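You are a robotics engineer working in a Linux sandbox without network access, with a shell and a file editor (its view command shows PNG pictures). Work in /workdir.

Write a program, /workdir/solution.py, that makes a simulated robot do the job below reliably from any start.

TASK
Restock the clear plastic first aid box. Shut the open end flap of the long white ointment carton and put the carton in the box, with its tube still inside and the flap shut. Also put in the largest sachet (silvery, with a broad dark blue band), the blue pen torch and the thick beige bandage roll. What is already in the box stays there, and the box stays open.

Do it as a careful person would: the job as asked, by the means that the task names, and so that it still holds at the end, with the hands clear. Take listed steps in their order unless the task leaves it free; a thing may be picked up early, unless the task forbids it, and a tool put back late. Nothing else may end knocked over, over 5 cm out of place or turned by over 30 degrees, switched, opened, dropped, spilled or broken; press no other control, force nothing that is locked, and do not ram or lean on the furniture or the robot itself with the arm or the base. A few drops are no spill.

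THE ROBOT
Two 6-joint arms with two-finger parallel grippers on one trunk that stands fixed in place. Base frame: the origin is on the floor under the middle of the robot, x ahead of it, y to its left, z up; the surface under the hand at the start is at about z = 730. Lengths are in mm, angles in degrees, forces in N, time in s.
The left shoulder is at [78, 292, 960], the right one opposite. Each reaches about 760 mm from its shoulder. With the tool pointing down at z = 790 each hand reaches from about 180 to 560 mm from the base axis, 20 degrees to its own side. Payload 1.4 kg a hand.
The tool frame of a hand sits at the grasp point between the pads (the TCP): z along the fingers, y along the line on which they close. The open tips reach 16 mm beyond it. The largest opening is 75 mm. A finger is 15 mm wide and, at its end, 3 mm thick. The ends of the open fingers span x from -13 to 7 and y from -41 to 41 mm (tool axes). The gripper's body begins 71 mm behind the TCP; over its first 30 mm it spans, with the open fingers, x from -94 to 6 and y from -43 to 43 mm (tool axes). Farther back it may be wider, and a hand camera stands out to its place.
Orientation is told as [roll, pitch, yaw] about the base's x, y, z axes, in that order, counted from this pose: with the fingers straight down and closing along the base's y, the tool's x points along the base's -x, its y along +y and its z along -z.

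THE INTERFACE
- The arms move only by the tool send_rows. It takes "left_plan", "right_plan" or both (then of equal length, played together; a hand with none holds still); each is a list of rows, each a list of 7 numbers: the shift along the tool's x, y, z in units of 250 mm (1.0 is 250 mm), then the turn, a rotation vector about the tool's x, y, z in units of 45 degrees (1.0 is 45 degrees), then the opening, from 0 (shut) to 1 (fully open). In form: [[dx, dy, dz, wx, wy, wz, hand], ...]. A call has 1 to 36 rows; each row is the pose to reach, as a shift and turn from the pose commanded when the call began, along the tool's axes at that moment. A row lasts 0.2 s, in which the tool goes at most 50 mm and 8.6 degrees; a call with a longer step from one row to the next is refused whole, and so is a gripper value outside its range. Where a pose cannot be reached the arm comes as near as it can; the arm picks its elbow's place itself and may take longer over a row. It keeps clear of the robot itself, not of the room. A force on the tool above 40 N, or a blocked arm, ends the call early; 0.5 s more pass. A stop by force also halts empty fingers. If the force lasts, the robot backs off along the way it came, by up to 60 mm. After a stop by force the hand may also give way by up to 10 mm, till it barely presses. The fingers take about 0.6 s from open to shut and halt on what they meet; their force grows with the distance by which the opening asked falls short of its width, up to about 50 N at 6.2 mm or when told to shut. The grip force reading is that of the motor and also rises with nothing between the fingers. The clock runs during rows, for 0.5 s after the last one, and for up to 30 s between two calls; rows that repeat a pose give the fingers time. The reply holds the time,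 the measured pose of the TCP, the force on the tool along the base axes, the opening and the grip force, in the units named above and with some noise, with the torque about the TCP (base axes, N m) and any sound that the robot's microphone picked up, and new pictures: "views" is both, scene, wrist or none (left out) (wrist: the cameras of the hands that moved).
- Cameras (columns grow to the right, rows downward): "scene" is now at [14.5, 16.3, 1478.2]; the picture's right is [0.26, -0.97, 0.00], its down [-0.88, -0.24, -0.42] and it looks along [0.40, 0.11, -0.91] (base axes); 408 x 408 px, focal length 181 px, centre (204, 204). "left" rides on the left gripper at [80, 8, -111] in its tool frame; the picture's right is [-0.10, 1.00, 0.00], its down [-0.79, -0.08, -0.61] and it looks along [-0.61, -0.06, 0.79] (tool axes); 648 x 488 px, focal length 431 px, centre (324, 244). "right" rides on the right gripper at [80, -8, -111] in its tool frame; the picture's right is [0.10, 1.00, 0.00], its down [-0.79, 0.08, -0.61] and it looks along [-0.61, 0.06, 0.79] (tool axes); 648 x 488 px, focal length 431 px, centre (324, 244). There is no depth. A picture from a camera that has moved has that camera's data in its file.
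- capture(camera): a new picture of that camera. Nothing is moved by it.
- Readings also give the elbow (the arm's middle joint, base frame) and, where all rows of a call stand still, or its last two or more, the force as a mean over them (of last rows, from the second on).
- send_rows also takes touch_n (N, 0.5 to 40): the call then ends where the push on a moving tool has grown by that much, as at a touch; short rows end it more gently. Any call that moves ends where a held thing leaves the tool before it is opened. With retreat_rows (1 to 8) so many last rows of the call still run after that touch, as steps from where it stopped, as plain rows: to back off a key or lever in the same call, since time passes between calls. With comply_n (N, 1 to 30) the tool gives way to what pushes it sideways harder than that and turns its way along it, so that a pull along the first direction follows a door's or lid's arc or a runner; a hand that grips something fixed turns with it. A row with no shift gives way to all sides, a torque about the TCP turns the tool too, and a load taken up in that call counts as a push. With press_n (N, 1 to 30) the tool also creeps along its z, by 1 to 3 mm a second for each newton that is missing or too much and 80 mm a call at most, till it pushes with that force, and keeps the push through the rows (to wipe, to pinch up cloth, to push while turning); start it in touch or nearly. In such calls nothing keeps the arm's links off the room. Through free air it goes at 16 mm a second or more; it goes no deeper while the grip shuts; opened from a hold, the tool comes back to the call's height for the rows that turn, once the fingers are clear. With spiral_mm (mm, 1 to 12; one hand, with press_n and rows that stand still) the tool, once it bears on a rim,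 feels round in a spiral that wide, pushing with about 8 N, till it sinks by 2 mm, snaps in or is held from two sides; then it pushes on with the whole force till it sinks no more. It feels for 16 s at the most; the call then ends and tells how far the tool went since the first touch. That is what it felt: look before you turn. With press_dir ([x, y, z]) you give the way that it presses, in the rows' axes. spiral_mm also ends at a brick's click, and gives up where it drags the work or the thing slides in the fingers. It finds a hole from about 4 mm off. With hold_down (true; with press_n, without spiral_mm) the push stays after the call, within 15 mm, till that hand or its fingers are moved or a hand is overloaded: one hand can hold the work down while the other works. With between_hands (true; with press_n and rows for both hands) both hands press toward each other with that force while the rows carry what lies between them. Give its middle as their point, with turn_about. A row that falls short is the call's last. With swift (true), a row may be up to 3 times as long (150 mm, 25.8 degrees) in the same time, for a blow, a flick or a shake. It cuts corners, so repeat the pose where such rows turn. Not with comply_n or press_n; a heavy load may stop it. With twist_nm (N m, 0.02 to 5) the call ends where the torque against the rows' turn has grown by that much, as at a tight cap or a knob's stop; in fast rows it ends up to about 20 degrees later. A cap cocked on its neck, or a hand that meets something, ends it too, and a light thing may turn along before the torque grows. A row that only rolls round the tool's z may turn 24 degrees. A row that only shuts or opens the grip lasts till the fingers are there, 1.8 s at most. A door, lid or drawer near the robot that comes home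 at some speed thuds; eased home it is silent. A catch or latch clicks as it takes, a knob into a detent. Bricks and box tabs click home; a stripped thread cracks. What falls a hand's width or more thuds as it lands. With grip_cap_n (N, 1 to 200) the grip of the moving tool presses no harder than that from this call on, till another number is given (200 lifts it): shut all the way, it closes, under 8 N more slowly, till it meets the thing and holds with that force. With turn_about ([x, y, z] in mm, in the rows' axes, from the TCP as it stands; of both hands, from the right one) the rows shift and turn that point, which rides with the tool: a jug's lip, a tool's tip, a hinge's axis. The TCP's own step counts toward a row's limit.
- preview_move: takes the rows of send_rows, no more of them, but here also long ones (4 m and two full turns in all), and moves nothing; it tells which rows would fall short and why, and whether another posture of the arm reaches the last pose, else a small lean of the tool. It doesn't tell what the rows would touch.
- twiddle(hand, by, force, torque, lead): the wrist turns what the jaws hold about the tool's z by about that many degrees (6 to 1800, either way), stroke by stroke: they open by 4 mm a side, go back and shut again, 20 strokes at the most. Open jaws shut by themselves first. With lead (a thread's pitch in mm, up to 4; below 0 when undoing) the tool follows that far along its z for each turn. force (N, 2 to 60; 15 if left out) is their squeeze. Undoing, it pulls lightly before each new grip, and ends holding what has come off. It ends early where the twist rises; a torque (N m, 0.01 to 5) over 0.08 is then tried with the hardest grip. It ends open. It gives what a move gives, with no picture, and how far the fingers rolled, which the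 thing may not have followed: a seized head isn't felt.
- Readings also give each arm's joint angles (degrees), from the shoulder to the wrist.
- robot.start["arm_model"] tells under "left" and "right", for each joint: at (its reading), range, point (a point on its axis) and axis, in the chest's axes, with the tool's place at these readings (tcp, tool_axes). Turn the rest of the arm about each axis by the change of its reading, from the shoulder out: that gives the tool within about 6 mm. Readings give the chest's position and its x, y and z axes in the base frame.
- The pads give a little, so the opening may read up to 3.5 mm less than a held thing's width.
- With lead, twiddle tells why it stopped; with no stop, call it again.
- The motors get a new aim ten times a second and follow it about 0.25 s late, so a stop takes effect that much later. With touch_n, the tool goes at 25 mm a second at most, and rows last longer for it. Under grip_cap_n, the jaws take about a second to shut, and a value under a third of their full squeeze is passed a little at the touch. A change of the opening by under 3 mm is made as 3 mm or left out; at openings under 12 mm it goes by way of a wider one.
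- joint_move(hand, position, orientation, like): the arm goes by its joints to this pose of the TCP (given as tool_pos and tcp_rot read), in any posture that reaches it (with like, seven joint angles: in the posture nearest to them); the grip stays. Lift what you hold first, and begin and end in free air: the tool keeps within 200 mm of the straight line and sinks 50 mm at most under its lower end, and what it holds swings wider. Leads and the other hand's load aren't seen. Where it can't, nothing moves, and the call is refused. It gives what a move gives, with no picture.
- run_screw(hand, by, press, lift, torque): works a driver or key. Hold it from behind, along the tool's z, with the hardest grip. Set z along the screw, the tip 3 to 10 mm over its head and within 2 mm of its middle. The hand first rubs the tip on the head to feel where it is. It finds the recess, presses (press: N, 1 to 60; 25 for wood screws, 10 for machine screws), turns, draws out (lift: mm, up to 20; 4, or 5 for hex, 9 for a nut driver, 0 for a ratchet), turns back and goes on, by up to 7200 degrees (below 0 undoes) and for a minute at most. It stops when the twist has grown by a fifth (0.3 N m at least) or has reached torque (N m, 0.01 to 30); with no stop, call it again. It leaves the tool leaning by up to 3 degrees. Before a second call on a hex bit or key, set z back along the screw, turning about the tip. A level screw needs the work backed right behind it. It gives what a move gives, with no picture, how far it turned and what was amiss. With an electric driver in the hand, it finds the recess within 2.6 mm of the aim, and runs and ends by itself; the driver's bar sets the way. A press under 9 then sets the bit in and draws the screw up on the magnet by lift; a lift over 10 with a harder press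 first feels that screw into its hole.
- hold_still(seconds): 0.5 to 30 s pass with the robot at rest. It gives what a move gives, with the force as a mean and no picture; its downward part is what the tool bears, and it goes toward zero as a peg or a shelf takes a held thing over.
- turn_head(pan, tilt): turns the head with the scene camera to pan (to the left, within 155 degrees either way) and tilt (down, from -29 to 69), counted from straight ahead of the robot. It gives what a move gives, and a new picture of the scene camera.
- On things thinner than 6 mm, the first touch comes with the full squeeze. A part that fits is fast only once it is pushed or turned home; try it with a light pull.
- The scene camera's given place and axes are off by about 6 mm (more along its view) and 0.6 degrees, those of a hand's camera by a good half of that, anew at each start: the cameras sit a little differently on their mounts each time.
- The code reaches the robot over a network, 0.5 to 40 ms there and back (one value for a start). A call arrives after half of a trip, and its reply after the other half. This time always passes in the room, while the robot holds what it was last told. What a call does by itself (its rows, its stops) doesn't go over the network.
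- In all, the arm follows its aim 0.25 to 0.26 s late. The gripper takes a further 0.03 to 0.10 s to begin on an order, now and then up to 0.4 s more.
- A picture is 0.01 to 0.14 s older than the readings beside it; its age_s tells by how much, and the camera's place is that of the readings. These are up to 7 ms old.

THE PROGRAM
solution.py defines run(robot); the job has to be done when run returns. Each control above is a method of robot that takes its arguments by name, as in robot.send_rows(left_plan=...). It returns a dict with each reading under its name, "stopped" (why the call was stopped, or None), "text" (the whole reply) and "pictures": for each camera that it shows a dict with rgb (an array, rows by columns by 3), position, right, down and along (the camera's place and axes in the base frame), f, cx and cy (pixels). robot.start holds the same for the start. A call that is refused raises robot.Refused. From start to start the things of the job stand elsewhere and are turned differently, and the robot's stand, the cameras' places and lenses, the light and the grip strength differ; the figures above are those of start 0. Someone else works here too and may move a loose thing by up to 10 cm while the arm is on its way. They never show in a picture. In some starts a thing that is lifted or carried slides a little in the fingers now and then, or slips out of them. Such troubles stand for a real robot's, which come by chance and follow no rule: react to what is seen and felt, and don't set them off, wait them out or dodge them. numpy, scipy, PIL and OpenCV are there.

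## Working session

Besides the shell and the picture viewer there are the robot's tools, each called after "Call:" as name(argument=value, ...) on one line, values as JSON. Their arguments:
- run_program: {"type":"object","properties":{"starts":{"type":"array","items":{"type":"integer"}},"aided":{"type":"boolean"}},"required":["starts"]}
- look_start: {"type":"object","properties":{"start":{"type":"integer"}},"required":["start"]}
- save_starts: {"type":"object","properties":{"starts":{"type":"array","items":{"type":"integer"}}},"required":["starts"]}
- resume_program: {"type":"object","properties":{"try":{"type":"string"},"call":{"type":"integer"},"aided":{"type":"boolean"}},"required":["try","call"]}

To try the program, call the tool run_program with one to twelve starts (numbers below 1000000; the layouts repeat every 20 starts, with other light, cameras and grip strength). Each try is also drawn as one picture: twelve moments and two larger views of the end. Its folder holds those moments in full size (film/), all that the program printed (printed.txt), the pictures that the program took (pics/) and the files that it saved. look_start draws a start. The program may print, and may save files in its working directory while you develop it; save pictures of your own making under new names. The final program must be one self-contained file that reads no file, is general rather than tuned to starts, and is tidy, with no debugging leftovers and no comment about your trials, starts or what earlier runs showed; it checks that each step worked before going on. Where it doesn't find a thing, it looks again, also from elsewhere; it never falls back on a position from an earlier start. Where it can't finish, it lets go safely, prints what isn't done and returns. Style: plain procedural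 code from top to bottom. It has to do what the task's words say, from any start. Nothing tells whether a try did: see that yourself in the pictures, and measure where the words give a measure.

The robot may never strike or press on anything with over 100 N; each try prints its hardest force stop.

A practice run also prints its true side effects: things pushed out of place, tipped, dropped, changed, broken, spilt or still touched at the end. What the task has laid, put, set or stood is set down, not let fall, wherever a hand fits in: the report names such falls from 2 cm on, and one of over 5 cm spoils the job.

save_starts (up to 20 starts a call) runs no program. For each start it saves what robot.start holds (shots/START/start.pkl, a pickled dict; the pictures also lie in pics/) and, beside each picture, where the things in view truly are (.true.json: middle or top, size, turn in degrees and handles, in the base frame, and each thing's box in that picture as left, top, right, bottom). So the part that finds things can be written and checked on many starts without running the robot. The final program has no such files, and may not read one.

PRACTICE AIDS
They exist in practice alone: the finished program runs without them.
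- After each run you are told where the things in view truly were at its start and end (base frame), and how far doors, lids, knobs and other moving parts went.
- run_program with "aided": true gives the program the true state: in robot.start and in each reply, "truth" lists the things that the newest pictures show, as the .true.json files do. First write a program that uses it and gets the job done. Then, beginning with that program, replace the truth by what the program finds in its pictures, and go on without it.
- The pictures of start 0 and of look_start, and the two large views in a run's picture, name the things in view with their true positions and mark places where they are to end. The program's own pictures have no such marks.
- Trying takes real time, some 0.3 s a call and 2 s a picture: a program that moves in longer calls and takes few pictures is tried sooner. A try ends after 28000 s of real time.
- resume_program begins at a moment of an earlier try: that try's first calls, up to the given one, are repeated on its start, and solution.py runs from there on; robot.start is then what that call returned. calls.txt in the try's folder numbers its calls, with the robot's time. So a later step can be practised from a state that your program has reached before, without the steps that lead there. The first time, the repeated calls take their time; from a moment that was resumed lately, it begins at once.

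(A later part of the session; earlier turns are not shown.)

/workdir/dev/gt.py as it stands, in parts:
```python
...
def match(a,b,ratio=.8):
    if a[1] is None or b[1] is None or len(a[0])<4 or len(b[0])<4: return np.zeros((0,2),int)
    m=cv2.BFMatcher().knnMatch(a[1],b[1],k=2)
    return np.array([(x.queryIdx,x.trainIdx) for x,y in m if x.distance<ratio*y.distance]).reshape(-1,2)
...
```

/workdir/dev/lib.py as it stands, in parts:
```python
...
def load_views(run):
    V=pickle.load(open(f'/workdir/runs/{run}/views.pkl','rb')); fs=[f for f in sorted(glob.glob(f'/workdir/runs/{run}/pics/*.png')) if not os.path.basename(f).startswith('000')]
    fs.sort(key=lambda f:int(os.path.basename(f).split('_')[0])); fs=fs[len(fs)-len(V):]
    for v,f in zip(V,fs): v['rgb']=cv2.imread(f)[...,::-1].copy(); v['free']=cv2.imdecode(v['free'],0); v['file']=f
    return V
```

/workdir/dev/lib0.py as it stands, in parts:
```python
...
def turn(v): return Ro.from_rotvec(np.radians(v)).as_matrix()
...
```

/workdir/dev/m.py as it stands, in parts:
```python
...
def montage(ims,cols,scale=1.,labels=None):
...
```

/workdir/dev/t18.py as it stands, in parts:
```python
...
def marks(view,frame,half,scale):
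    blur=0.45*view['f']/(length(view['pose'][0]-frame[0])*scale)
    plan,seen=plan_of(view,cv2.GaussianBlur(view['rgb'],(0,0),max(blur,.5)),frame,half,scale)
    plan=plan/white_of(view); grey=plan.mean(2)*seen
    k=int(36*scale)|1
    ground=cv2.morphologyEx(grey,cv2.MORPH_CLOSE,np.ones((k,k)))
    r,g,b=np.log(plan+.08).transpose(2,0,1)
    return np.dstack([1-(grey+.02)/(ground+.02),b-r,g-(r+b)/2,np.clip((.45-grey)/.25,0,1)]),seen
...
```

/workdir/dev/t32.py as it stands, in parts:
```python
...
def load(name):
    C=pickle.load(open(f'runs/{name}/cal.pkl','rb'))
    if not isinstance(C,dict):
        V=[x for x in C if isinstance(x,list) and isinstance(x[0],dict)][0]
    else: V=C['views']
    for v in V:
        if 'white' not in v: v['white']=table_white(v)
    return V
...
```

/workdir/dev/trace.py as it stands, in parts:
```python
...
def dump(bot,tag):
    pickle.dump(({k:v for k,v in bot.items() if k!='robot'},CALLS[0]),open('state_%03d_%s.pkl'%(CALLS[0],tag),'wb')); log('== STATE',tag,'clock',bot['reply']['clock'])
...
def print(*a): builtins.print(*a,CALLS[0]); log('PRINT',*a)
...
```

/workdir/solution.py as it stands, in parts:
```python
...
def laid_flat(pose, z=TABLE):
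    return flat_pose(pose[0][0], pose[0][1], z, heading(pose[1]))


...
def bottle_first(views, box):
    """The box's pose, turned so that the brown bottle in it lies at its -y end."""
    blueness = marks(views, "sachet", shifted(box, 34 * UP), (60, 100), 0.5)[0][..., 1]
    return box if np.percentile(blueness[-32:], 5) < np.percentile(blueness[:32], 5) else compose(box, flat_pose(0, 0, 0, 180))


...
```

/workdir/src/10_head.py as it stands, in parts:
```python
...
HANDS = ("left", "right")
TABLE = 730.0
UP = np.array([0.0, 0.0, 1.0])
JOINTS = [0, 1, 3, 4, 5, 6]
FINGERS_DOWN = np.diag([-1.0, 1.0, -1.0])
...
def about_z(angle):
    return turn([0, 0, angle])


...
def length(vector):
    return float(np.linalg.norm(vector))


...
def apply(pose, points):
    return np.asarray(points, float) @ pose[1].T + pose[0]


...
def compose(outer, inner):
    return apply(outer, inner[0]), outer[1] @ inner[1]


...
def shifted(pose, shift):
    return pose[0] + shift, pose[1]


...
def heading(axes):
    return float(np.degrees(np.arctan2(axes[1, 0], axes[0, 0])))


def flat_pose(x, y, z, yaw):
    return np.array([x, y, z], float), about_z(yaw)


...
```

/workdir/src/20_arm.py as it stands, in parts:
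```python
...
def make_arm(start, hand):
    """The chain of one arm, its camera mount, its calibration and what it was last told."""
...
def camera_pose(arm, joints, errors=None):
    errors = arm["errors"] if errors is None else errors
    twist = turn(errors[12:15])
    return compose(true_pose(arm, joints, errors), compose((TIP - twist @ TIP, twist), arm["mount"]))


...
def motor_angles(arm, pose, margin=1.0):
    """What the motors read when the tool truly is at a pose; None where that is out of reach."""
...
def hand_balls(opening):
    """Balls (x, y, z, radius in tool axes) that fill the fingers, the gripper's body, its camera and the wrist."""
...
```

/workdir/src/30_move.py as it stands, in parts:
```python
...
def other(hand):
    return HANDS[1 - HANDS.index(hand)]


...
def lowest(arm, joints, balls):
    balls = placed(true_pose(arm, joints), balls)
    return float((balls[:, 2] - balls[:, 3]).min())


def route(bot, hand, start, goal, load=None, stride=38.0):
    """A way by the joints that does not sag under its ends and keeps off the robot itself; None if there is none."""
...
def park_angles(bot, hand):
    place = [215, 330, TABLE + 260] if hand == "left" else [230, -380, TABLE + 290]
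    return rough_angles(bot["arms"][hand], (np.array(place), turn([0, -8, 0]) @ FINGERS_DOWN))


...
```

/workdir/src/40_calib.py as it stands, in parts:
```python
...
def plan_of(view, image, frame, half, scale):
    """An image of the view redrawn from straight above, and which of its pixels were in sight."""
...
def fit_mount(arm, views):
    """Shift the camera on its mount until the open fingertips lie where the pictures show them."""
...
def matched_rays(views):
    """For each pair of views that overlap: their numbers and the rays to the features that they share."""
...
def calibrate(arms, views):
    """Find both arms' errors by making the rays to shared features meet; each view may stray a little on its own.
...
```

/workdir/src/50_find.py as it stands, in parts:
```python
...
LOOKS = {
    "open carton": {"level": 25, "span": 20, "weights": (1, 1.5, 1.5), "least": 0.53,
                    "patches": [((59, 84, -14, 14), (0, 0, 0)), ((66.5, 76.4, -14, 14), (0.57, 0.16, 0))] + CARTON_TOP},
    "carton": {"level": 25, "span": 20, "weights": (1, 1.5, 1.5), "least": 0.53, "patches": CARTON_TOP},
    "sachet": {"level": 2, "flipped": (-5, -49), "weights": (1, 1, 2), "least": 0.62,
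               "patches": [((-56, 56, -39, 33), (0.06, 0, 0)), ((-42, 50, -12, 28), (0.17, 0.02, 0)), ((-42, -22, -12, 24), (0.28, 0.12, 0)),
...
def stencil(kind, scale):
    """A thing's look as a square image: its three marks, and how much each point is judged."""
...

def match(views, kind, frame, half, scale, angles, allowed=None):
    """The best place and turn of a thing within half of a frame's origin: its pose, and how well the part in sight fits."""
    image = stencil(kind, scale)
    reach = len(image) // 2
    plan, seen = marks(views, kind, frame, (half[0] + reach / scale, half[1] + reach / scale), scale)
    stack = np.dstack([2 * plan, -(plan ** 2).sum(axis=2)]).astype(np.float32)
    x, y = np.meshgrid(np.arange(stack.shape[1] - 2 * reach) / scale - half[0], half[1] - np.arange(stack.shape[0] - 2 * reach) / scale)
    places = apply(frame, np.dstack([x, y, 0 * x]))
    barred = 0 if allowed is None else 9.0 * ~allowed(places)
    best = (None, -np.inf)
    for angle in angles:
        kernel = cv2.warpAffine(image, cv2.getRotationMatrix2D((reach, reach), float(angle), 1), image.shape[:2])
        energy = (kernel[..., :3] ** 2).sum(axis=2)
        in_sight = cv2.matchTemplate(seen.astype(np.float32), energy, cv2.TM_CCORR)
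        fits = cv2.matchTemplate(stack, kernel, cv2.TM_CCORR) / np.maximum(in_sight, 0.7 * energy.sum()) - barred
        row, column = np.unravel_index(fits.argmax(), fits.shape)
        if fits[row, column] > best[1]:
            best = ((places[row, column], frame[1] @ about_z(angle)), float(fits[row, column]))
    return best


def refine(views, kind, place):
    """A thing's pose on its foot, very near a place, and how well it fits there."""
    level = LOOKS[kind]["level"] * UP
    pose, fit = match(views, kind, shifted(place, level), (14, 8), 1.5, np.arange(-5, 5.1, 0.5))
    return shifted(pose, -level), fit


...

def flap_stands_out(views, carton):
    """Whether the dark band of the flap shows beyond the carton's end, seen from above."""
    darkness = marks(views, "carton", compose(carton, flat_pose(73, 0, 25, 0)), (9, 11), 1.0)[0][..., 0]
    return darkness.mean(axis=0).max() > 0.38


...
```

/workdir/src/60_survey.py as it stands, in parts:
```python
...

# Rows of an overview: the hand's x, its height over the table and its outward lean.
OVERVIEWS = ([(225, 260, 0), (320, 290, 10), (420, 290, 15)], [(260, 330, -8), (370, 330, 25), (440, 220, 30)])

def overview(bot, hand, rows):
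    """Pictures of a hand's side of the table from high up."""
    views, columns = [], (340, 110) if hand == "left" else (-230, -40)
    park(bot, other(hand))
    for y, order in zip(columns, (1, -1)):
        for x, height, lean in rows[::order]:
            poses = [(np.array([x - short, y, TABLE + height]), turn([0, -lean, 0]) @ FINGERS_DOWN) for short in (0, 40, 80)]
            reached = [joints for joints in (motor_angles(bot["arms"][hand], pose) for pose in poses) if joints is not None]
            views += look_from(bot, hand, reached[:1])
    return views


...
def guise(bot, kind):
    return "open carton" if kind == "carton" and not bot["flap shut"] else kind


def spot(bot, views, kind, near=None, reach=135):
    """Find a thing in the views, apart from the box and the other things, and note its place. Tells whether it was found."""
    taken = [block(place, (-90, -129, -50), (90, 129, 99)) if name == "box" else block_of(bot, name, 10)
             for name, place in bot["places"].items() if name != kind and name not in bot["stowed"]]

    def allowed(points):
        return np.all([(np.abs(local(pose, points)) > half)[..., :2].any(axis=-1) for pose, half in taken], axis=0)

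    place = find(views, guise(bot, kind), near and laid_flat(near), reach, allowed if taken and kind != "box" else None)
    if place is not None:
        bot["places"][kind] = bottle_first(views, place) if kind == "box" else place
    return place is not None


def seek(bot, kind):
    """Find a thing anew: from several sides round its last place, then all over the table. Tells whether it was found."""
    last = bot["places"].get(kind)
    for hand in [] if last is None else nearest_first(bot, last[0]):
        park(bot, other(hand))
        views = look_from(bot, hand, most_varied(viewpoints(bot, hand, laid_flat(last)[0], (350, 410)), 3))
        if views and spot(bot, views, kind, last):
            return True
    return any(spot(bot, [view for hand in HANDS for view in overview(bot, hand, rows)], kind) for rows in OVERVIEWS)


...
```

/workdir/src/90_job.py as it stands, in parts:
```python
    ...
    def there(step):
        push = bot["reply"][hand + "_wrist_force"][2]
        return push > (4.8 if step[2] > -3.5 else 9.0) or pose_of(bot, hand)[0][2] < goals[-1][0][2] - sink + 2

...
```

```bash
cd /workdir && cat dev/m.py; cat > dev/t60.py <<'E'
exec(open('/workdir/dev/lib.py').read())
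V=load_views('034_start602')
print(len(V))
ims=[cv2.resize(v['rgb'],None,fx=.6,fy=.6,interpolation=cv2.INTER_AREA) for v in V[:6]+V[24:28]]
ims+= [np.zeros_like(ims[0])]*2
im=np.vstack([np.hstack(ims[i:i+3]) for i in range(0,12,3)])
cv2.imwrite('/tmp/a602.png',im[...,::-1])
for v in V: print(v['call'],v['hand'],v['pose'][0],v['white'])
E
python3 dev/t60.py
```

```text
#!/usr/bin/env python3
# montage: m.py out cols scale files...
import sys,cv2,numpy as np,os
def norm(im):
    im=im.astype(np.float32); p=np.percentile(im,99); return np.clip((im/p)**0.8*255,0,255).astype(np.uint8)
def montage(ims,cols,scale=1.,labels=None):
    out=[]
    H=max(i.shape[0] for i in ims); W=max(i.shape[1] for i in ims)
    for k,i in enumerate(ims):
        if i.ndim==2: i=np.dstack([i]*3)
        c=np.zeros((H,W,3),np.uint8); c[:i.shape[0],:i.shape[1]]=i
        if scale!=1: c=cv2.resize(c,None,fx=scale,fy=scale,interpolation=cv2.INTER_AREA if scale<1 else cv2.INTER_CUBIC)
        if labels: cv2.putText(c,str(labels[k]),(3,14),0,0.45,(0,0,255),1,cv2.LINE_AA)
        out.append(c)
    while len(out)%cols: out.append(np.zeros_like(out[0]))
    return np.vstack([np.hstack(out[i:i+cols]) for i in range(0,len(out),cols)])
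if __name__=='__main__':
    fs=sys.argv[4:]
    cv2.imwrite(sys.argv[1],montage([norm(cv2.imread(f)) for f in fs],int(sys.argv[2]),float(sys.argv[3]),[os.path.basename(f)[:-4] for f in fs]))
32
3 left [ 144.4  347.4 1101.8] [95. 97. 96.]
5 left [ 223.1  348.3 1112.9] [91. 93. 91.]
7 left [ 315.5  346.9 1105.3] [93. 95. 93.]
9 left [ 314.4  123.5 1105.2] [100. 101. 100.]
11 left [ 223.2  116.5 1116.4] [100. 101. 100.]
13 left [ 143.7  115.9 1101. ] [106. 108. 106.]
16 right [ 144.8 -238.3 1102.5] [116. 114. 110.]
18 right [ 222.6 -237.  1115. ] [118. 115. 111.]
20 right [ 315.4 -240.4 1108.5] [109. 106. 102.]
22 right [ 275.5  -46.9 1109.2] [112. 109. 106.]
24 right [ 220.3  -47.5 1115.1] [114. 111. 107.]
26 right [ 143.2  -48.2 1101.9] [103. 101.  98.]
29 left [ 139.8  345.7 1099.8] [86. 87. 87.]
31 left [ 216.   347.2 1115.7] [ 99. 101.  99.]
33 left [ 308.3  346.1 1106.9] [91. 93. 91.]
35 left [ 307.8  116.3 1104.3] [100. 102. 100.]
37 left [ 216.9  114.6 1114.5] [93. 94. 93.]
39 left [ 140.4  118.  1102. ] [90. 92. 90.]
42 right [ 144.3 -234.7 1097.4] [114. 112. 108.]
44 right [ 223.3 -238.6 1113.8] [109. 106. 102.]
46 right [ 315.2 -240.3 1102.2] [115. 113. 109.]
48 right [ 273.2  -46.6 1106.1] [110. 108. 105.]
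50 right [ 224.4  -49.3 1112.1] [119. 116. 113.]
52 right [ 143.3  -44.2 1096.9] [113. 110. 107.]
55 left [ 242.6  342.7 1123.5] [91. 92. 91.]
57 left [ 309.5  348.  1003.5] [91. 92. 91.]
59 left [ 310.6  116.8 1002.4] [97. 99. 97.]
61 left [ 243.2  116.8 1126.7] [91. 93. 91.]
64 right [ 252.9 -240.6 1124.4] [112. 109. 106.]
66 right [ 316.9 -234.6 1003.7] [108. 105. 102.]
68 right [ 316.7  -47.7 1004.8] [101.  98.  95.]
70 right [ 253.   -48.3 1121.7] [106. 104. 100.]
```

View /tmp/a602.png

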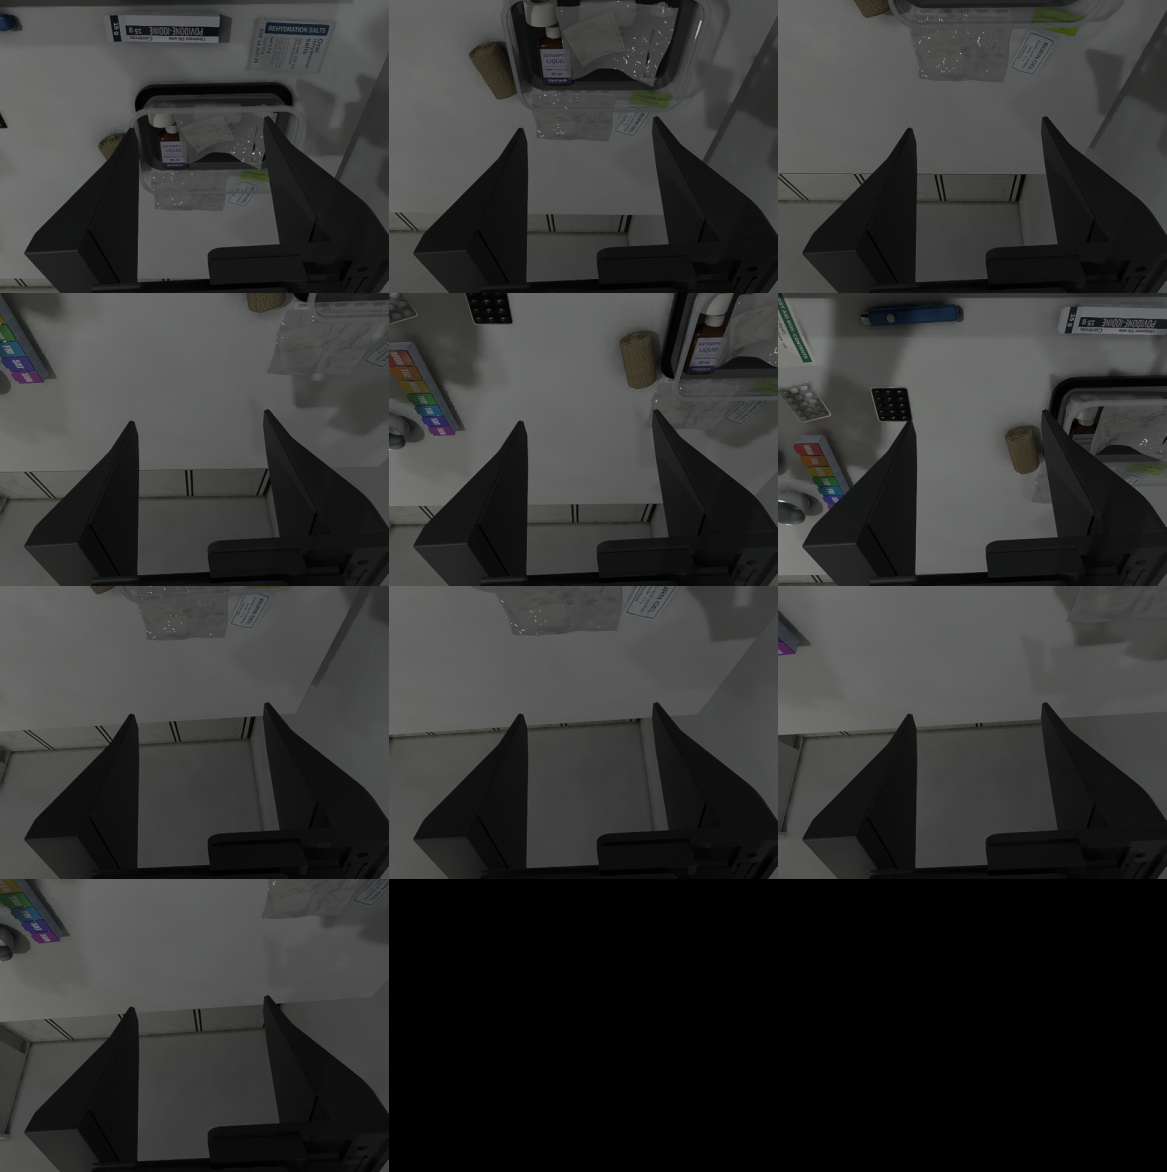

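```bash
cd /workdir && cat > dev/t61.py <<'E'
exec(open('/workdir/dev/lib.py').read())
run='034_start602'
V=load_views(run)
print(os.listdir('runs/'+run))
st=pickle.load(open('/workdir/shots/2/start.pkl','rb'))
import json
print(open(f'runs/{run}/pics/003_left.json').read()[:900])
E
python3 dev/t61.py; ls shots | tr '\n' ' '
```

```text
['fr.pkl', 'log.txt', 'film', 'calls.txt', 'views.pkl', 'solution.py', 'printed.txt', 'pics', 'film.png']
{"position": [144.0, 347.2, 1102.2], "right": [0.1049, 0.9945, 0.0028], "down": [0.7854, -0.0845, 0.6132], "along": [0.61, -0.0621, -0.79], "f": 431.3, "cx": 324.0, "cy": 244.0, "age_s": 0.042}
0 1 10 11 12 13 14 15 16 17 18 19 2 3 4 5 6 7 8 9 
```

Call:
save_starts(starts=[601,602,603,604,605,606,608,610,615,617,618,619])

```text
shots/601: start.pkl, pics/000_scene.true.json, pics/000_right.true.json, pics/000_left.true.json
shots/602: start.pkl, pics/000_scene.true.json, pics/000_right.true.json, pics/000_left.true.json
shots/603: start.pkl, pics/000_scene.true.json, pics/000_right.true.json, pics/000_left.true.json
shots/604: start.pkl, pics/000_scene.true.json, pics/000_right.true.json, pics/000_left.true.json
shots/605: start.pkl, pics/000_scene.true.json, pics/000_right.true.json, pics/000_left.true.json
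shots/606: start.pkl, pics/000_scene.true.json, pics/000_right.true.json, pics/000_left.true.json
shots/608: start.pkl, pics/000_scene.true.json, pics/000_right.true.json, pics/000_left.true.json
shots/610: start.pkl, pics/000_scene.true.json, pics/000_right.true.json, pics/000_left.true.json
shots/615: start.pkl, pics/000_scene.true.json, pics/000_right.true.json, pics/000_left.true.json
shots/617: start.pkl, pics/000_scene.true.json, pics/000_right.true.json, pics/000_left.true.json
shots/618: start.pkl, pics/000_scene.true.json, pics/000_right.true.json, pics/000_left.true.json
shots/619: start.pkl, pics/000_scene.true.json, pics/000_right.true.json, pics/000_left.true.json
```

```bash
cd /workdir && cat >> dev/lib.py <<'E'
def first_survey(run):
    """bot and the 12 overview views after fit_mount + calibrate (cached)"""
    s=int(run.split('start')[1]); c=f'/tmp/fs_{run}.pkl'
    if os.path.exists(c): return pickle.load(open(c,'rb'))
    V=load_views(run); st=pickle.load(open(f'/workdir/shots/{s}/start.pkl','rb'))
    bot={'robot':None,'reply':{k:v for k,v in st.items() if k!='pictures'},'arms':{h:make_arm(st,h) for h in HANDS},'stowed':[],'places':{},'flap shut':False}
    views=[v for v in V if not v['places']][:12]
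    for h in HANDS: fit_mount(bot['arms'][h],[v for v in views if v['hand']==h])
    calibrate(bot['arms'],views)
    pickle.dump((bot,views),open(c,'wb')); return bot,views
E
cat > dev/t61.py <<'E'
exec(open('/workdir/dev/lib.py').read())
bot,views=first_survey('034_start602')
print([(i,j,len(a)) for i,j,a,b in matched_rays(views)])
print(bot['arms']['left']['errors'])
fr=flat_pose(218,304,755,0)
for sel in (range(12),[0],[5],[0,5]):
    vs=[views[i] for i in sel]
    p,f=match(vs,'open carton',fr,(40,40),0.4,range(0,360,5)); r=refine(vs,'open carton',shifted(p,-25*UP))
    print(list(sel),p[0],heading(p[1]),'%.2f'%f,r[0][0],heading(r[0][1]),'%.2f'%r[1])
ims=[]
for sel in ([0],[5],range(12)):
    m,s=marks([views[i] for i in sel],'open carton',flat_pose(218,304,755,-90),(110,50),2.0)
    ims.append((np.clip(m[...,0],0,1)*255).astype(np.uint8))
    m,s=marks([views[i] for i in sel],'open carton',flat_pose(218,304,755,-90),(110,50),0.4)
    ims.append(cv2.resize((np.clip(m[...,0],0,1)*255).astype(np.uint8),ims[0].shape[::-1],interpolation=cv2.INTER_NEAREST))
cv2.imwrite('/tmp/b602.png',montage(ims,2))
E
python3 dev/t61.py
```

```text
[(0, 1, 34), (0, 4, 25), (0, 5, 90), (1, 2, 22), (1, 4, 30), (2, 3, 15), (3, 4, 10), (4, 5, 13), (5, 11, 12), (6, 7, 45), (6, 10, 11), (6, 11, 54), (7, 8, 22), (7, 9, 24), (7, 10, 36), (7, 11, 11), (8, 9, 32), (8, 10, 13), (9, 10, 28), (10, 11, 23)]
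[ 0.   1.  -0.1  0.1 -0.6  4.6  0.   0.  -0.1  0.1  0.1  0.  -0.1  0.  -0.1  0.7 -0.2 -1.4  2.1 -1. ]
[0, 1, 2, 3, 4, 5, 6, 7, 8, 9, 10, 11] [215.5 306.5 755. ] -95.0 0.57 [216.  305.1 730. ] -92.50000000000001 0.69
[0] [215.5 306.5 755. ] -95.0 0.59 [216.1 305.8 730. ] -92.50000000000001 0.72
[5] [215.5 296.5 755. ] -90.00000000000001 0.76 [216.2 297.2 730. ] -92.50000000000001 0.84
[0, 5] [215.5 306.5 755. ] -95.0 0.57 [216.  305.1 730. ] -92.50000000000001 0.69
```

View /tmp/b602.png

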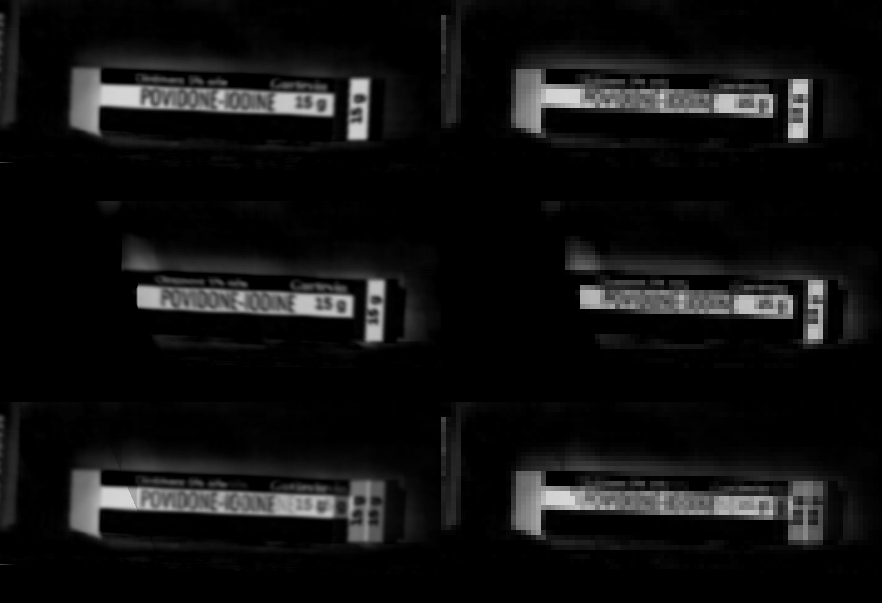

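```bash
cd /workdir && for r in runs/02[0146]_start* runs/034_start*; do [ -f $r/log.txt ] && echo -n "$(basename $r | sed 's/.*start//'):$(grep -m2 'refine box 12' $r/log.txt | awk '{print $6}' | sort -r | head -1)/$(grep -m2 'refine open carton 12' $r/log.txt | awk '{print $7}' | sort -r | head -1) "; done; echo; echo; for k in bandage torch sachet; do echo $k; for r in runs/02[0146]_start* runs/034_start*; do [ -f $r/log.txt ] && echo -n "$(grep -m2 "refine $k " $r/log.txt | awk '{print $6}' | sort -r | head -1) "; done; echo; done; grep -l "spot .* False" runs/02[0146]_start*/log.txt runs/034*/log.txt | while read f; do echo -n "$f: "; grep "spot .* False None" $f | wc -l; done | grep -v ": 0"
```

```text
200:0.61/0.80 203:0.58/0.73 204:0.59/0.78 205:0.60/0.73 206:0.71/0.82 208:0.71/0.80 210:0.63/0.84 213:0.60/0.79 215:0.63/0.79 217:0.60/0.82 301:0.68/0.79 302:0.73/0.68 307:0.60/0.80 309:0.61/0.80 311:0.62/0.80 312:0.72/0.83 403:0.59/0.73 404:0.58/0.79 405:0.61/0.76 406:0.75/0.86 408:0.71/0.82 410:0.64/0.84 413:0.64/0.81 414:0.59/0.76 415:0.59/0.78 416:0.71/0.80 417:0.62/0.84 419:0.65/0.81 500:0.59/0.82 501:0.70/0.84 502:0.77/0.71 503:0.58/0.74 507:0.63/0.80 509:0.62/0.83 511:0.60/0.79 512:0.73/0.86 513:0.61/0.77 515:0.62/0.76 517:0.61/0.79 518:0.66/0.78 601:0.74/0.79 602:0.74/0.51 603:0.59/0.74 604:0.57/0.81 605:0.61/0.71 606:0.70/0.85 608:0.72/0.84 610:0.63/0.79 615:0.59/0.75 617:0.64/0.85 618:0.72/0.85 619:0.65/0.83 

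bandage
0.71 0.63 0.67 0.69 0.72 0.75 0.66 0.66 0.69 0.69 0.91 0.95 0.94 0.93 0.94 0.91 0.94 0.94 0.92 0.91 0.90 0.93 0.94 0.94 0.94 0.92 0.93 0.94 0.94 0.91 0.94 0.93 0.94 0.92 0.93 0.91 0.93 0.93 0.93 0.91 0.91  0.93 0.94 0.93 0.92 0.91 0.92 0.94 0.92 0.92 0.93 
torch
0.93 0.76 0.93 0.91 0.91 0.93 0.90 0.93 0.93 0.83 0.89 0.88 0.88 0.88 0.89 0.88 0.80 0.91 0.88 0.87 0.87 0.86 0.88 0.88 0.91 0.86 0.87 0.89 0.91 0.89 0.89 0.76 0.88 0.88 0.90 0.86 0.89 0.91 0.89 0.85 0.88  0.81 0.90 0.89 0.84 0.87 0.84 0.90 0.90 0.88 0.89 
sachet
0.83 0.83 0.82 0.85 0.87 0.87 0.86 0.86 0.86 0.84 0.83 0.85 0.83 0.81 0.82 0.85 0.83 0.81 0.84 0.84 0.84 0.84 0.82 0.83 0.83 0.83 0.85 0.83 0.82 0.84 0.86 0.84 0.83 0.84 0.84 0.85 0.83 0.84 0.82 0.82 0.83  0.84 0.80 0.85 0.86 0.85 0.79 0.83 0.84 0.86 0.84 
runs/034_start602/log.txt: 3
```

```bash
cd /workdir && cp -r src dev/src_034 && python3 - <<'E'
p='src/50_find.py'; s=open(p).read()
old=s[s.index('def match('):s.index('def flap_stands_out')]
new='''def matches(views, kind, frame, half, scale, angles, allowed=None):
    """Places and turns of a thing within half of a frame's origin, the best first: each pose, and how well the part in sight fits."""
    image = stencil(kind, scale)
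    reach = len(image) // 2
    plan, seen = marks(views, kind, frame, (half[0] + reach / scale, half[1] + reach / scale), scale)
    stack = np.dstack([2 * plan, -(plan ** 2).sum(axis=2)]).astype(np.float32)
    x, y = np.meshgrid(np.arange(stack.shape[1] - 2 * reach) / scale - half[0], half[1] - np.arange(stack.shape[0] - 2 * reach) / scale)
    places, best, turns = apply(frame, np.dstack([x, y, 0 * x])), np.full(x.shape, -np.inf), np.zeros(x.shape)
    for angle in angles:
        kernel = cv2.warpAffine(image, cv2.getRotationMatrix2D((reach, reach), float(angle), 1), image.shape[:2])
        energy = (kernel[..., :3] ** 2).sum(axis=2)
        in_sight = cv2.matchTemplate(seen.astype(np.float32), energy, cv2.TM_CCORR)
        fits = cv2.matchTemplate(stack, kernel, cv2.TM_CCORR) / np.maximum(in_sight, 0.7 * energy.sum())
        best, turns = np.maximum(best, fits), np.where(fits > best, angle, turns)
    if allowed is not None:
        best[~allowed(places)] = -np.inf
    while best.max() > -np.inf:
        peak = np.unravel_index(best.argmax(), best.shape)
        yield (places[peak], frame[1] @ about_z(turns[peak])), float(best[peak])
        best[np.hypot(x - x[peak], y - y[peak]) < 30] = -np.inf


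def refine(views, kind, place):
    """A thing's pose on its foot, very near a place, and how well it fits there."""
    level = LOOKS[kind]["level"] * UP
    pose, fit = next(matches(views, kind, shifted(place, level), (14, 8), 1.5, np.arange(-5, 5.1, 0.5)))
    return shifted(pose, -level), fit


def track(views, kind, place):
    """Like refine, but None unless the thing is still there and fits no better some centimetres off."""
    level = LOOKS[kind]["level"] * UP
    rough = next(matches(views, kind, shifted(place, level), (60, 40), 0.5, range(-12, 13, 4)))[0]
    pose, fit = refine(views, kind, place)
    return pose if fit > max(0.2, refine(views, kind, shifted(rough, -level))[1] - 0.1) else None


def find(views, kind, near, reach, allowed=None):
    """Seek a thing within reach of a place, or else all over the table. Gives its pose on its foot; None where nothing fits."""
    level = LOOKS[kind]["level"]
    middle, half, count = ((420, 60, TABLE), (320, 540), 6) if near is None else (near[0], (reach, reach), 2)
    roughs = matches(views, kind, flat_pose(*(middle + level * UP), 0), half, 0.4, range(0, 360, 3), allowed)
    places = [near] if near is not None and (allowed is None or allowed(near[0])) else []
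    for rough, _ in itertools.islice(roughs, count):
        places += [compose(rough, flat_pose(0, 0, -level, 0)), compose(rough, flat_pose(*LOOKS[kind].get("flipped", (0, 0)), -level, 180))]
    pose, fit = max((refine(views, kind, place) for place in places), key=lambda one: one[1], default=(None, 0))
    return pose if fit > LOOKS[kind]["least"] else None


'''
open(p,'w').write(s.replace(old,new))
E
grep -n "match(" src/*.py dev/trace.py | grep -v knn
cat > dev/t62.py <<'E'
exec(open('/workdir/dev/lib.py').read())
_r=refine; R=[]
def refine(*a):
    r=_r(*a); R.append(r); return r
for s in map(int,sys.argv[1:]):
    bot,views=first_survey(f'034_start{s}')
    for kind in ('box','carton','bandage','torch','sachet'):
        R.clear(); t=time.process_time(); ok=spot(bot,views,kind); t=time.process_time()-t
        p=bot['places'].get(kind)
        far=[f for q,f in R if p is None or length(q[0]-p[0])>60]
        print(s,kind,ok,p and p[0][:2],p and round(heading(p[1])),'fits',' '.join('%.2f'%max(R[i][1],R[i+1][1]) for i in range(0,len(R),2)),'| far %.2f'%max(far+[-9]),'%.1fs'%t,flush=True)
E
(python3 dev/t62.py 602 601 603 604 605 606 > /tmp/o1 &  python3 dev/t62.py 608 610 615 617 618 619 > /tmp/o2; wait); cat /tmp/o1 /tmp/o2 | sort -k2,2 -s
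```

```text
602 bandage True [427.5 190. ] 16 fits 0.91 0.70 0.61 0.47 0.41 0.46 | far -9.00 5.9s
601 bandage True [476.1 151. ] 17 fits 0.92 0.64 0.63 0.36 0.44 0.42 | far 0.36 6.2s
603 bandage True [ 457.3 -206.6] -29 fits 0.92 0.63 0.62 0.45 0.44 0.23 | far 0.23 6.6s
604 bandage True [430.3 -91.9] -29 fits 0.93 0.64 0.61 0.28 0.26 0.26 | far 0.28 6.3s
605 bandage True [ 425.3 -166.9] 152 fits 0.91 0.62 0.62 0.47 0.26 0.44 | far 0.26 6.0s
606 bandage True [570.8  57.1] -161 fits 0.91 0.66 0.65 0.44 0.45 0.24 | far 0.24 5.7s
608 bandage True [580.2  46.9] 17 fits 0.91 0.67 0.64 0.44 0.44 0.42 | far -9.00 6.4s
610 bandage True [ 476.9 -197.2] -29 fits 0.92 0.64 0.62 0.44 0.41 0.21 | far 0.21 6.6s
615 bandage True [ 397.8 -200.9] 152 fits 0.92 0.63 0.63 0.43 0.22 0.40 | far 0.22 6.6s
617 bandage True [ 485.3 -195.9] -29 fits 0.92 0.62 0.62 0.25 0.24 0.23 | far 0.25 6.2s
618 bandage True [563.3  49.6] -161 fits 0.91 0.67 0.64 0.47 0.46 0.43 | far -9.00 6.2s
619 bandage True [ 439.4 -232.2] 152 fits 0.93 0.63 0.60 0.22 0.21 0.21 | far 0.22 5.7s
602 box True [381.8 358.2] 0 fits 0.74 0.42 0.38 0.34 0.31 0.30 | far 0.38 13.6s
601 box True [428.8 310.7] 0 fits 0.74 0.39 0.37 0.33 0.33 0.35 | far 0.35 14.0s
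603 box True [535.  -58.1] -44 fits 0.59 0.47 0.40 0.37 0.34 0.32 | far 0.32 13.6s
604 box True [506.6  55. ] -44 fits 0.57 0.45 0.37 0.34 0.33 0.32 | far 0.34 13.2s
605 box True [503.  -20.5] -45 fits 0.61 0.45 0.40 0.38 0.34 0.33 | far -9.00 12.2s
606 box True [520.7 222.5] 3 fits 0.70 0.54 0.38 0.33 0.36 0.31 | far 0.38 12.8s
608 box True [531.8 213.8] 2 fits 0.71 0.55 0.38 0.34 0.32 0.32 | far 0.38 13.5s
610 box True [555.  -50.6] -44 fits 0.63 0.46 0.39 0.35 0.34 0.33 | far 0.33 14.3s
615 box True [476.  -50.9] -43 fits 0.59 0.47 0.38 0.36 0.36 0.36 | far 0.38 13.4s
617 box True [562.5 -49.1] -44 fits 0.64 0.47 0.40 0.35 0.34 0.32 | far -9.00 13.3s
618 box True [516.3 216.4] 2 fits 0.72 0.56 0.39 0.32 0.32 0.31 | far 0.39 12.1s
619 box True [518.4 -85. ] -44 fits 0.65 0.48 0.39 0.34 0.35 0.32 | far 0.35 13.3s
602 carton True [216.4 305.6] -93 fits 0.68 0.51 0.45 0.52 0.47 0.42 | far 0.51 5.4s
601 carton True [264.4 255.7] -92 fits 0.79 0.44 0.55 0.40 0.48 0.40 | far 0.44 6.1s
603 carton True [385.5  20.5] -136 fits 0.74 0.57 0.56 0.51 0.53 0.56 | far 0.57 6.0s
604 carton True [354.1 134.1] -136 fits 0.81 0.49 0.55 0.46 0.50 0.44 | far 0.49 5.9s
605 carton True [350.5  60.5] -136 fits 0.71 0.57 0.54 0.46 0.50 0.50 | far 0.57 5.8s
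606 carton True [358.8 158.8] -91 fits 0.85 0.59 0.41 0.38 0.48 0.40 | far 0.41 6.2s
608 carton True [369.3 152.5] -92 fits 0.84 0.57 0.40 0.40 0.37 0.44 | far 0.40 5.0s
610 carton True [402.5  26.6] -136 fits 0.79 0.56 0.45 0.53 0.46 0.45 | far 0.56 5.7s
615 carton True [320.5  25.5] -136 fits 0.75 0.57 0.55 0.52 0.49 0.45 | far 0.57 6.2s
617 carton True [409.5  28. ] -136 fits 0.85 0.59 0.50 0.48 0.55 0.48 | far 0.59 5.9s
618 carton True [353.2 155.6] -92 fits 0.85 0.43 0.47 0.53 0.42 0.51 | far 0.51 5.8s
619 carton True [363.  -8.] -136 fits 0.83 0.62 0.58 0.52 0.49 0.53 | far 0.62 5.8s
602 sachet True [250.1 465.6] -94 fits 0.84 0.84 0.46 0.48 0.46 0.45 | far 0.48 4.7s
601 sachet True [296.2 417.4] -93 fits 0.82 0.83 0.55 0.48 0.53 0.64 | far 0.55 4.6s
603 sachet True [519.6 111.6] -138 fits 0.74 0.74 0.62 0.55 0.56 0.48 | far 0.56 4.3s
604 sachet True [486.7 227.1] -138 fits 0.75 0.75 0.62 0.52 0.52 0.63 | far 0.52 4.8s
605 sachet True [486.  150.9] -138 fits 0.74 0.73 0.55 0.62 0.60 0.54 | far 0.55 4.6s
606 sachet True [386.4 321.9] -92 fits 0.86 0.86 0.56 0.66 0.57 0.54 | far 0.57 4.8s
608 sachet True [399.4 315.6] -93 fits 0.85 0.85 0.56 0.68 0.56 0.44 | far 0.56 4.2s
610 sachet True [535.5 118.1] -138 fits 0.78 0.78 0.63 0.60 0.54 0.61 | far 0.54 4.2s
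615 sachet True [453.  117.9] -138 fits 0.72 0.72 0.59 0.54 0.57 0.45 | far 0.54 4.7s
617 sachet True [542.  119.6] -138 fits 0.84 0.84 0.68 0.54 0.46 0.60 | far 0.54 4.8s
618 sachet True [384.4 318.1] -93 fits 0.85 0.85 0.56 0.56 0.41 0.65 | far 0.56 4.7s
619 sachet True [498.1  84.3] -138 fits 0.85 0.85 0.65 0.48 0.47 0.56 | far 0.56 4.7s
602 torch True [205.7  28.7] -88 fits 0.86 0.60 0.60 0.31 0.30 0.47 | far 0.31 7.6s
601 torch True [264.6 -11.7] -18 fits 0.81 0.59 0.57 0.49 0.24 0.23 | far 0.24 7.9s
603 torch True [ 187.1 -195.8] 18 fits 0.91 0.72 0.63 0.24 0.24 0.20 | far 0.24 7.4s
604 torch True [287.5 -35. ] -93 fits 0.87 0.55 0.61 0.29 0.29 0.25 | far 0.29 6.8s
605 torch True [250.9 -28.8] 144 fits 0.85 0.51 0.64 0.26 0.25 0.20 | far 0.26 7.0s
606 torch True [ 391.5 -128.9] -21 fits 0.82 0.61 0.56 0.31 0.31 0.47 | far 0.31 7.4s
608 torch True [ 363.3 -110.6] -82 fits 0.88 0.58 0.64 0.28 0.28 0.42 | far 0.28 7.5s
610 torch True [ 371.8 -212.6] 100 fits 0.83 0.56 0.59 0.23 0.22 0.42 | far 0.23 7.8s
615 torch True [ 218.2 -122.5] 1 fits 0.88 0.61 0.71 0.27 0.26 0.21 | far 0.27 7.0s
617 torch True [ 221.2 -118.6] -4 fits 0.87 0.73 0.63 0.28 0.27 0.19 | far 0.28 7.0s
618 torch True [ 306.6 -148.5] -76 fits 0.88 0.59 0.63 0.31 0.30 0.43 | far 0.31 7.0s
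619 torch True [ 275.  -235.7] -90 fits 0.88 0.55 0.61 0.29 0.29 0.24 | far 0.29 7.5s
```

```bash
cd /workdir && cat > dev/t63.py <<'E'
exec(open('/workdir/dev/lib.py').read())
import sys
def stations(bot,hand,rows):
    out=[]
    for y,order in zip((340,110) if hand=='left' else (-230,-40),(1,-1)):
        for x,height,lean,yaw in rows[::order]:
            poses=[(np.array([x-short,y,TABLE+height]),turn([0,-lean,0])@about_z(yaw)@FINGERS_DOWN) for short in (0,40,80)]
            r=[(k,j) for k,j in enumerate(motor_angles(bot['arms'][hand],p) for p in poses) if j is not None]
            out.append(r[0] if r else (None,None))
    return out
sets=[[(225,260,0,0),(320,290,10,0),(420,290,15,0)],[(260,330,-8,0),(370,330,25,0),(440,220,30,0)],[(300,270,5,-65),(380,270,12,0),(300,270,5,65)]]
ims=[]
for s in (602,603,608,617):
  bot,views=first_survey(f'034_start{s}')
  for rows in sets:
    cover=0; txt=[]
    for hand in HANDS:
        arm=bot['arms'][hand]; v0=[v for v in views if v['hand']==hand][0]
        q=np.zeros(7); q[JOINTS]=park_angles(bot,other(hand)); bot['reply'][other(hand)+'_joint angles']=q
        last=park_angles(bot,hand)
        for k,j in stations(bot,hand,rows):
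            if j is None: txt.append('-'); continue
            path=route(bot,hand,last,j)
            if path is None: txt.append('X'); continue
            last=j; txt.append('%d(%.0f)'%(k,min(lowest(arm,p,hand_balls(75)) for p in path)-TABLE))
            v=dict(v0,pose=camera_pose(arm,j))
            cover=cover+plan_of(v,v['free'],flat_pose(420,60,TABLE,-90),(600,320),0.33)[1].astype(int)
    print(s,' '.join(txt))
    if s==602:
        im=np.dstack([np.clip(cover*60,0,255).astype(np.uint8)]*3); r=int((320+420-163)*.33); im[r]=(0,0,255); ims.append(im)
cv2.imwrite('/tmp/cov.png',montage(ims,3))
E
python3 dev/t63.py
```

```text
602 0(244) 0(252) 0(273) 0(273) 0(273) 0(244) 0(244) 0(251) 0(273) 1(273) 0(273) 0(244)
602 - 0(256) 0(203) 0(203) 0(230) - - 0(277) 0(203) 0(203) 0(230) -
602 0(244) 0(251) 0(251) 0(251) 0(251) 0(250) 0(251) 0(251) 0(251) 0(251) 0(250) 0(251)
603 0(244) 0(252) 0(273) 0(273) 0(273) 0(244) 0(244) 0(251) 0(273) 1(273) 0(273) 0(244)
603 - 0(255) 0(203) 0(203) 0(230) - - 0(276) 0(203) 0(203) 0(230) -
603 0(244) 0(251) 0(251) 0(251) 0(251) 0(250) 0(251) 0(251) 0(251) 0(251) 0(250) 0(251)
608 0(244) 0(252) 0(273) 0(273) 0(273) 0(244) 0(244) 0(251) 0(273) 1(273) 0(273) 0(244)
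608 - 0(256) 0(203) 0(203) 0(230) - - 0(278) 0(203) 0(203) 0(231) -
608 0(244) 0(251) 0(251) 0(251) 0(251) 0(250) 0(251) 0(251) 0(251) 0(251) 0(250) 0(251)
617 0(244) 0(252) 0(273) 0(273) 0(273) 0(244) 0(244) 0(251) 0(273) 1(273) 0(273) 0(244)
617 - 0(256) 0(203) 0(203) 0(230) - - 0(278) 0(203) 0(203) 0(231) -
617 0(244) 0(251) 0(251) 0(251) 0(251) 0(250) 0(251) 0(251) 0(251) 0(251) 0(250) 0(251)
```

View /tmp/cov.png

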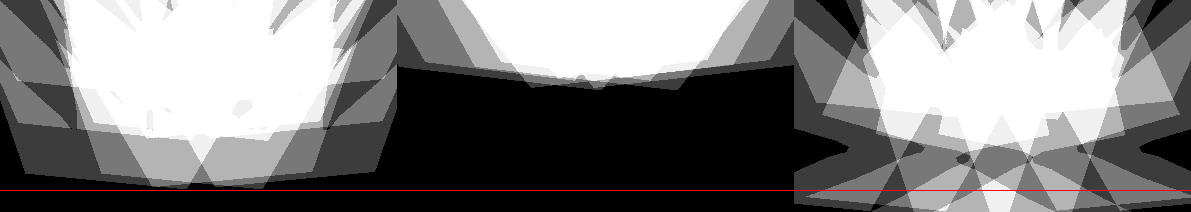

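```bash
cd /workdir && python3 - <<'E'
p='src/60_survey.py'; s=open(p).read()
s=s.replace('''# Rows of an overview: the hand's x, its height over the table and its outward lean.
OVERVIEWS = ([(225, 260, 0), (320, 290, 10), (420, 290, 15)], [(260, 330, -8), (370, 330, 25), (440, 220, 30)])''','''# Rows of an overview: the hand's x, its height over the table, its outward lean and its turn to the left.
OVERVIEWS = ([(225, 260, 0, 0), (320, 290, 10, 0), (420, 290, 15, 0)], [(300, 270, 5, -65), (380, 270, 12, 0), (300, 270, 5, 65)])''')
s=s.replace('''        for x, height, lean in rows[::order]:
            poses = [(np.array([x - short, y, TABLE + height]), turn([0, -lean, 0]) @ FINGERS_DOWN) for short in (0, 40, 80)]
''','''        for x, height, lean, yaw in rows[::order]:
            axes = turn([0, -lean, 0]) @ about_z(yaw) @ FINGERS_DOWN
            poses = [(np.array([x - short, y, TABLE + height]), axes) for short in (0, 40, 80)]
''')
s=s.replace('''    place = find(views, guise(bot, kind), near and laid_flat(near), reach, allowed if taken and kind != "box" else None)
    if place is not None:
        bot["places"][kind] = bottle_first(views, place) if kind == "box" else place
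    return place is not None
''','''    place = views and find(views, guise(bot, kind), near and laid_flat(near), reach, allowed if taken and kind != "box" else None)
    if place:
        bot["places"][kind] = bottle_first(views, place) if kind == "box" else place
    return bool(place)
''')
s=s.replace("if views and spot(bot, views, kind, last):","if spot(bot, views, kind, last):")
open(p,'w').write(s)
E
diff dev/src_034/60_survey.py src/60_survey.py | wc -l
cat > dev/ov2.py <<'E'
_survey=survey
def survey(bot):
    _survey(bot); keep_=dict(bot['places'])
    views=[view for hand in HANDS for view in overview(bot,hand,OVERVIEWS[1])]
    for kind in ("box", "carton", "bandage", "torch", "sachet"):
        ok=spot(bot,views,kind); builtins.print('OV2',len(views),kind,ok,(bot['places'][kind][0]-keep_[kind][0])[:2],'%.2f'%refine_(views,guise(bot,kind),keep_[kind])[1])
    bot['places']=keep_
E
cat src/*.py dev/trace.py dev/ov2.py > solution.py; python3 -m py_compile solution.py
```

```text
27
```

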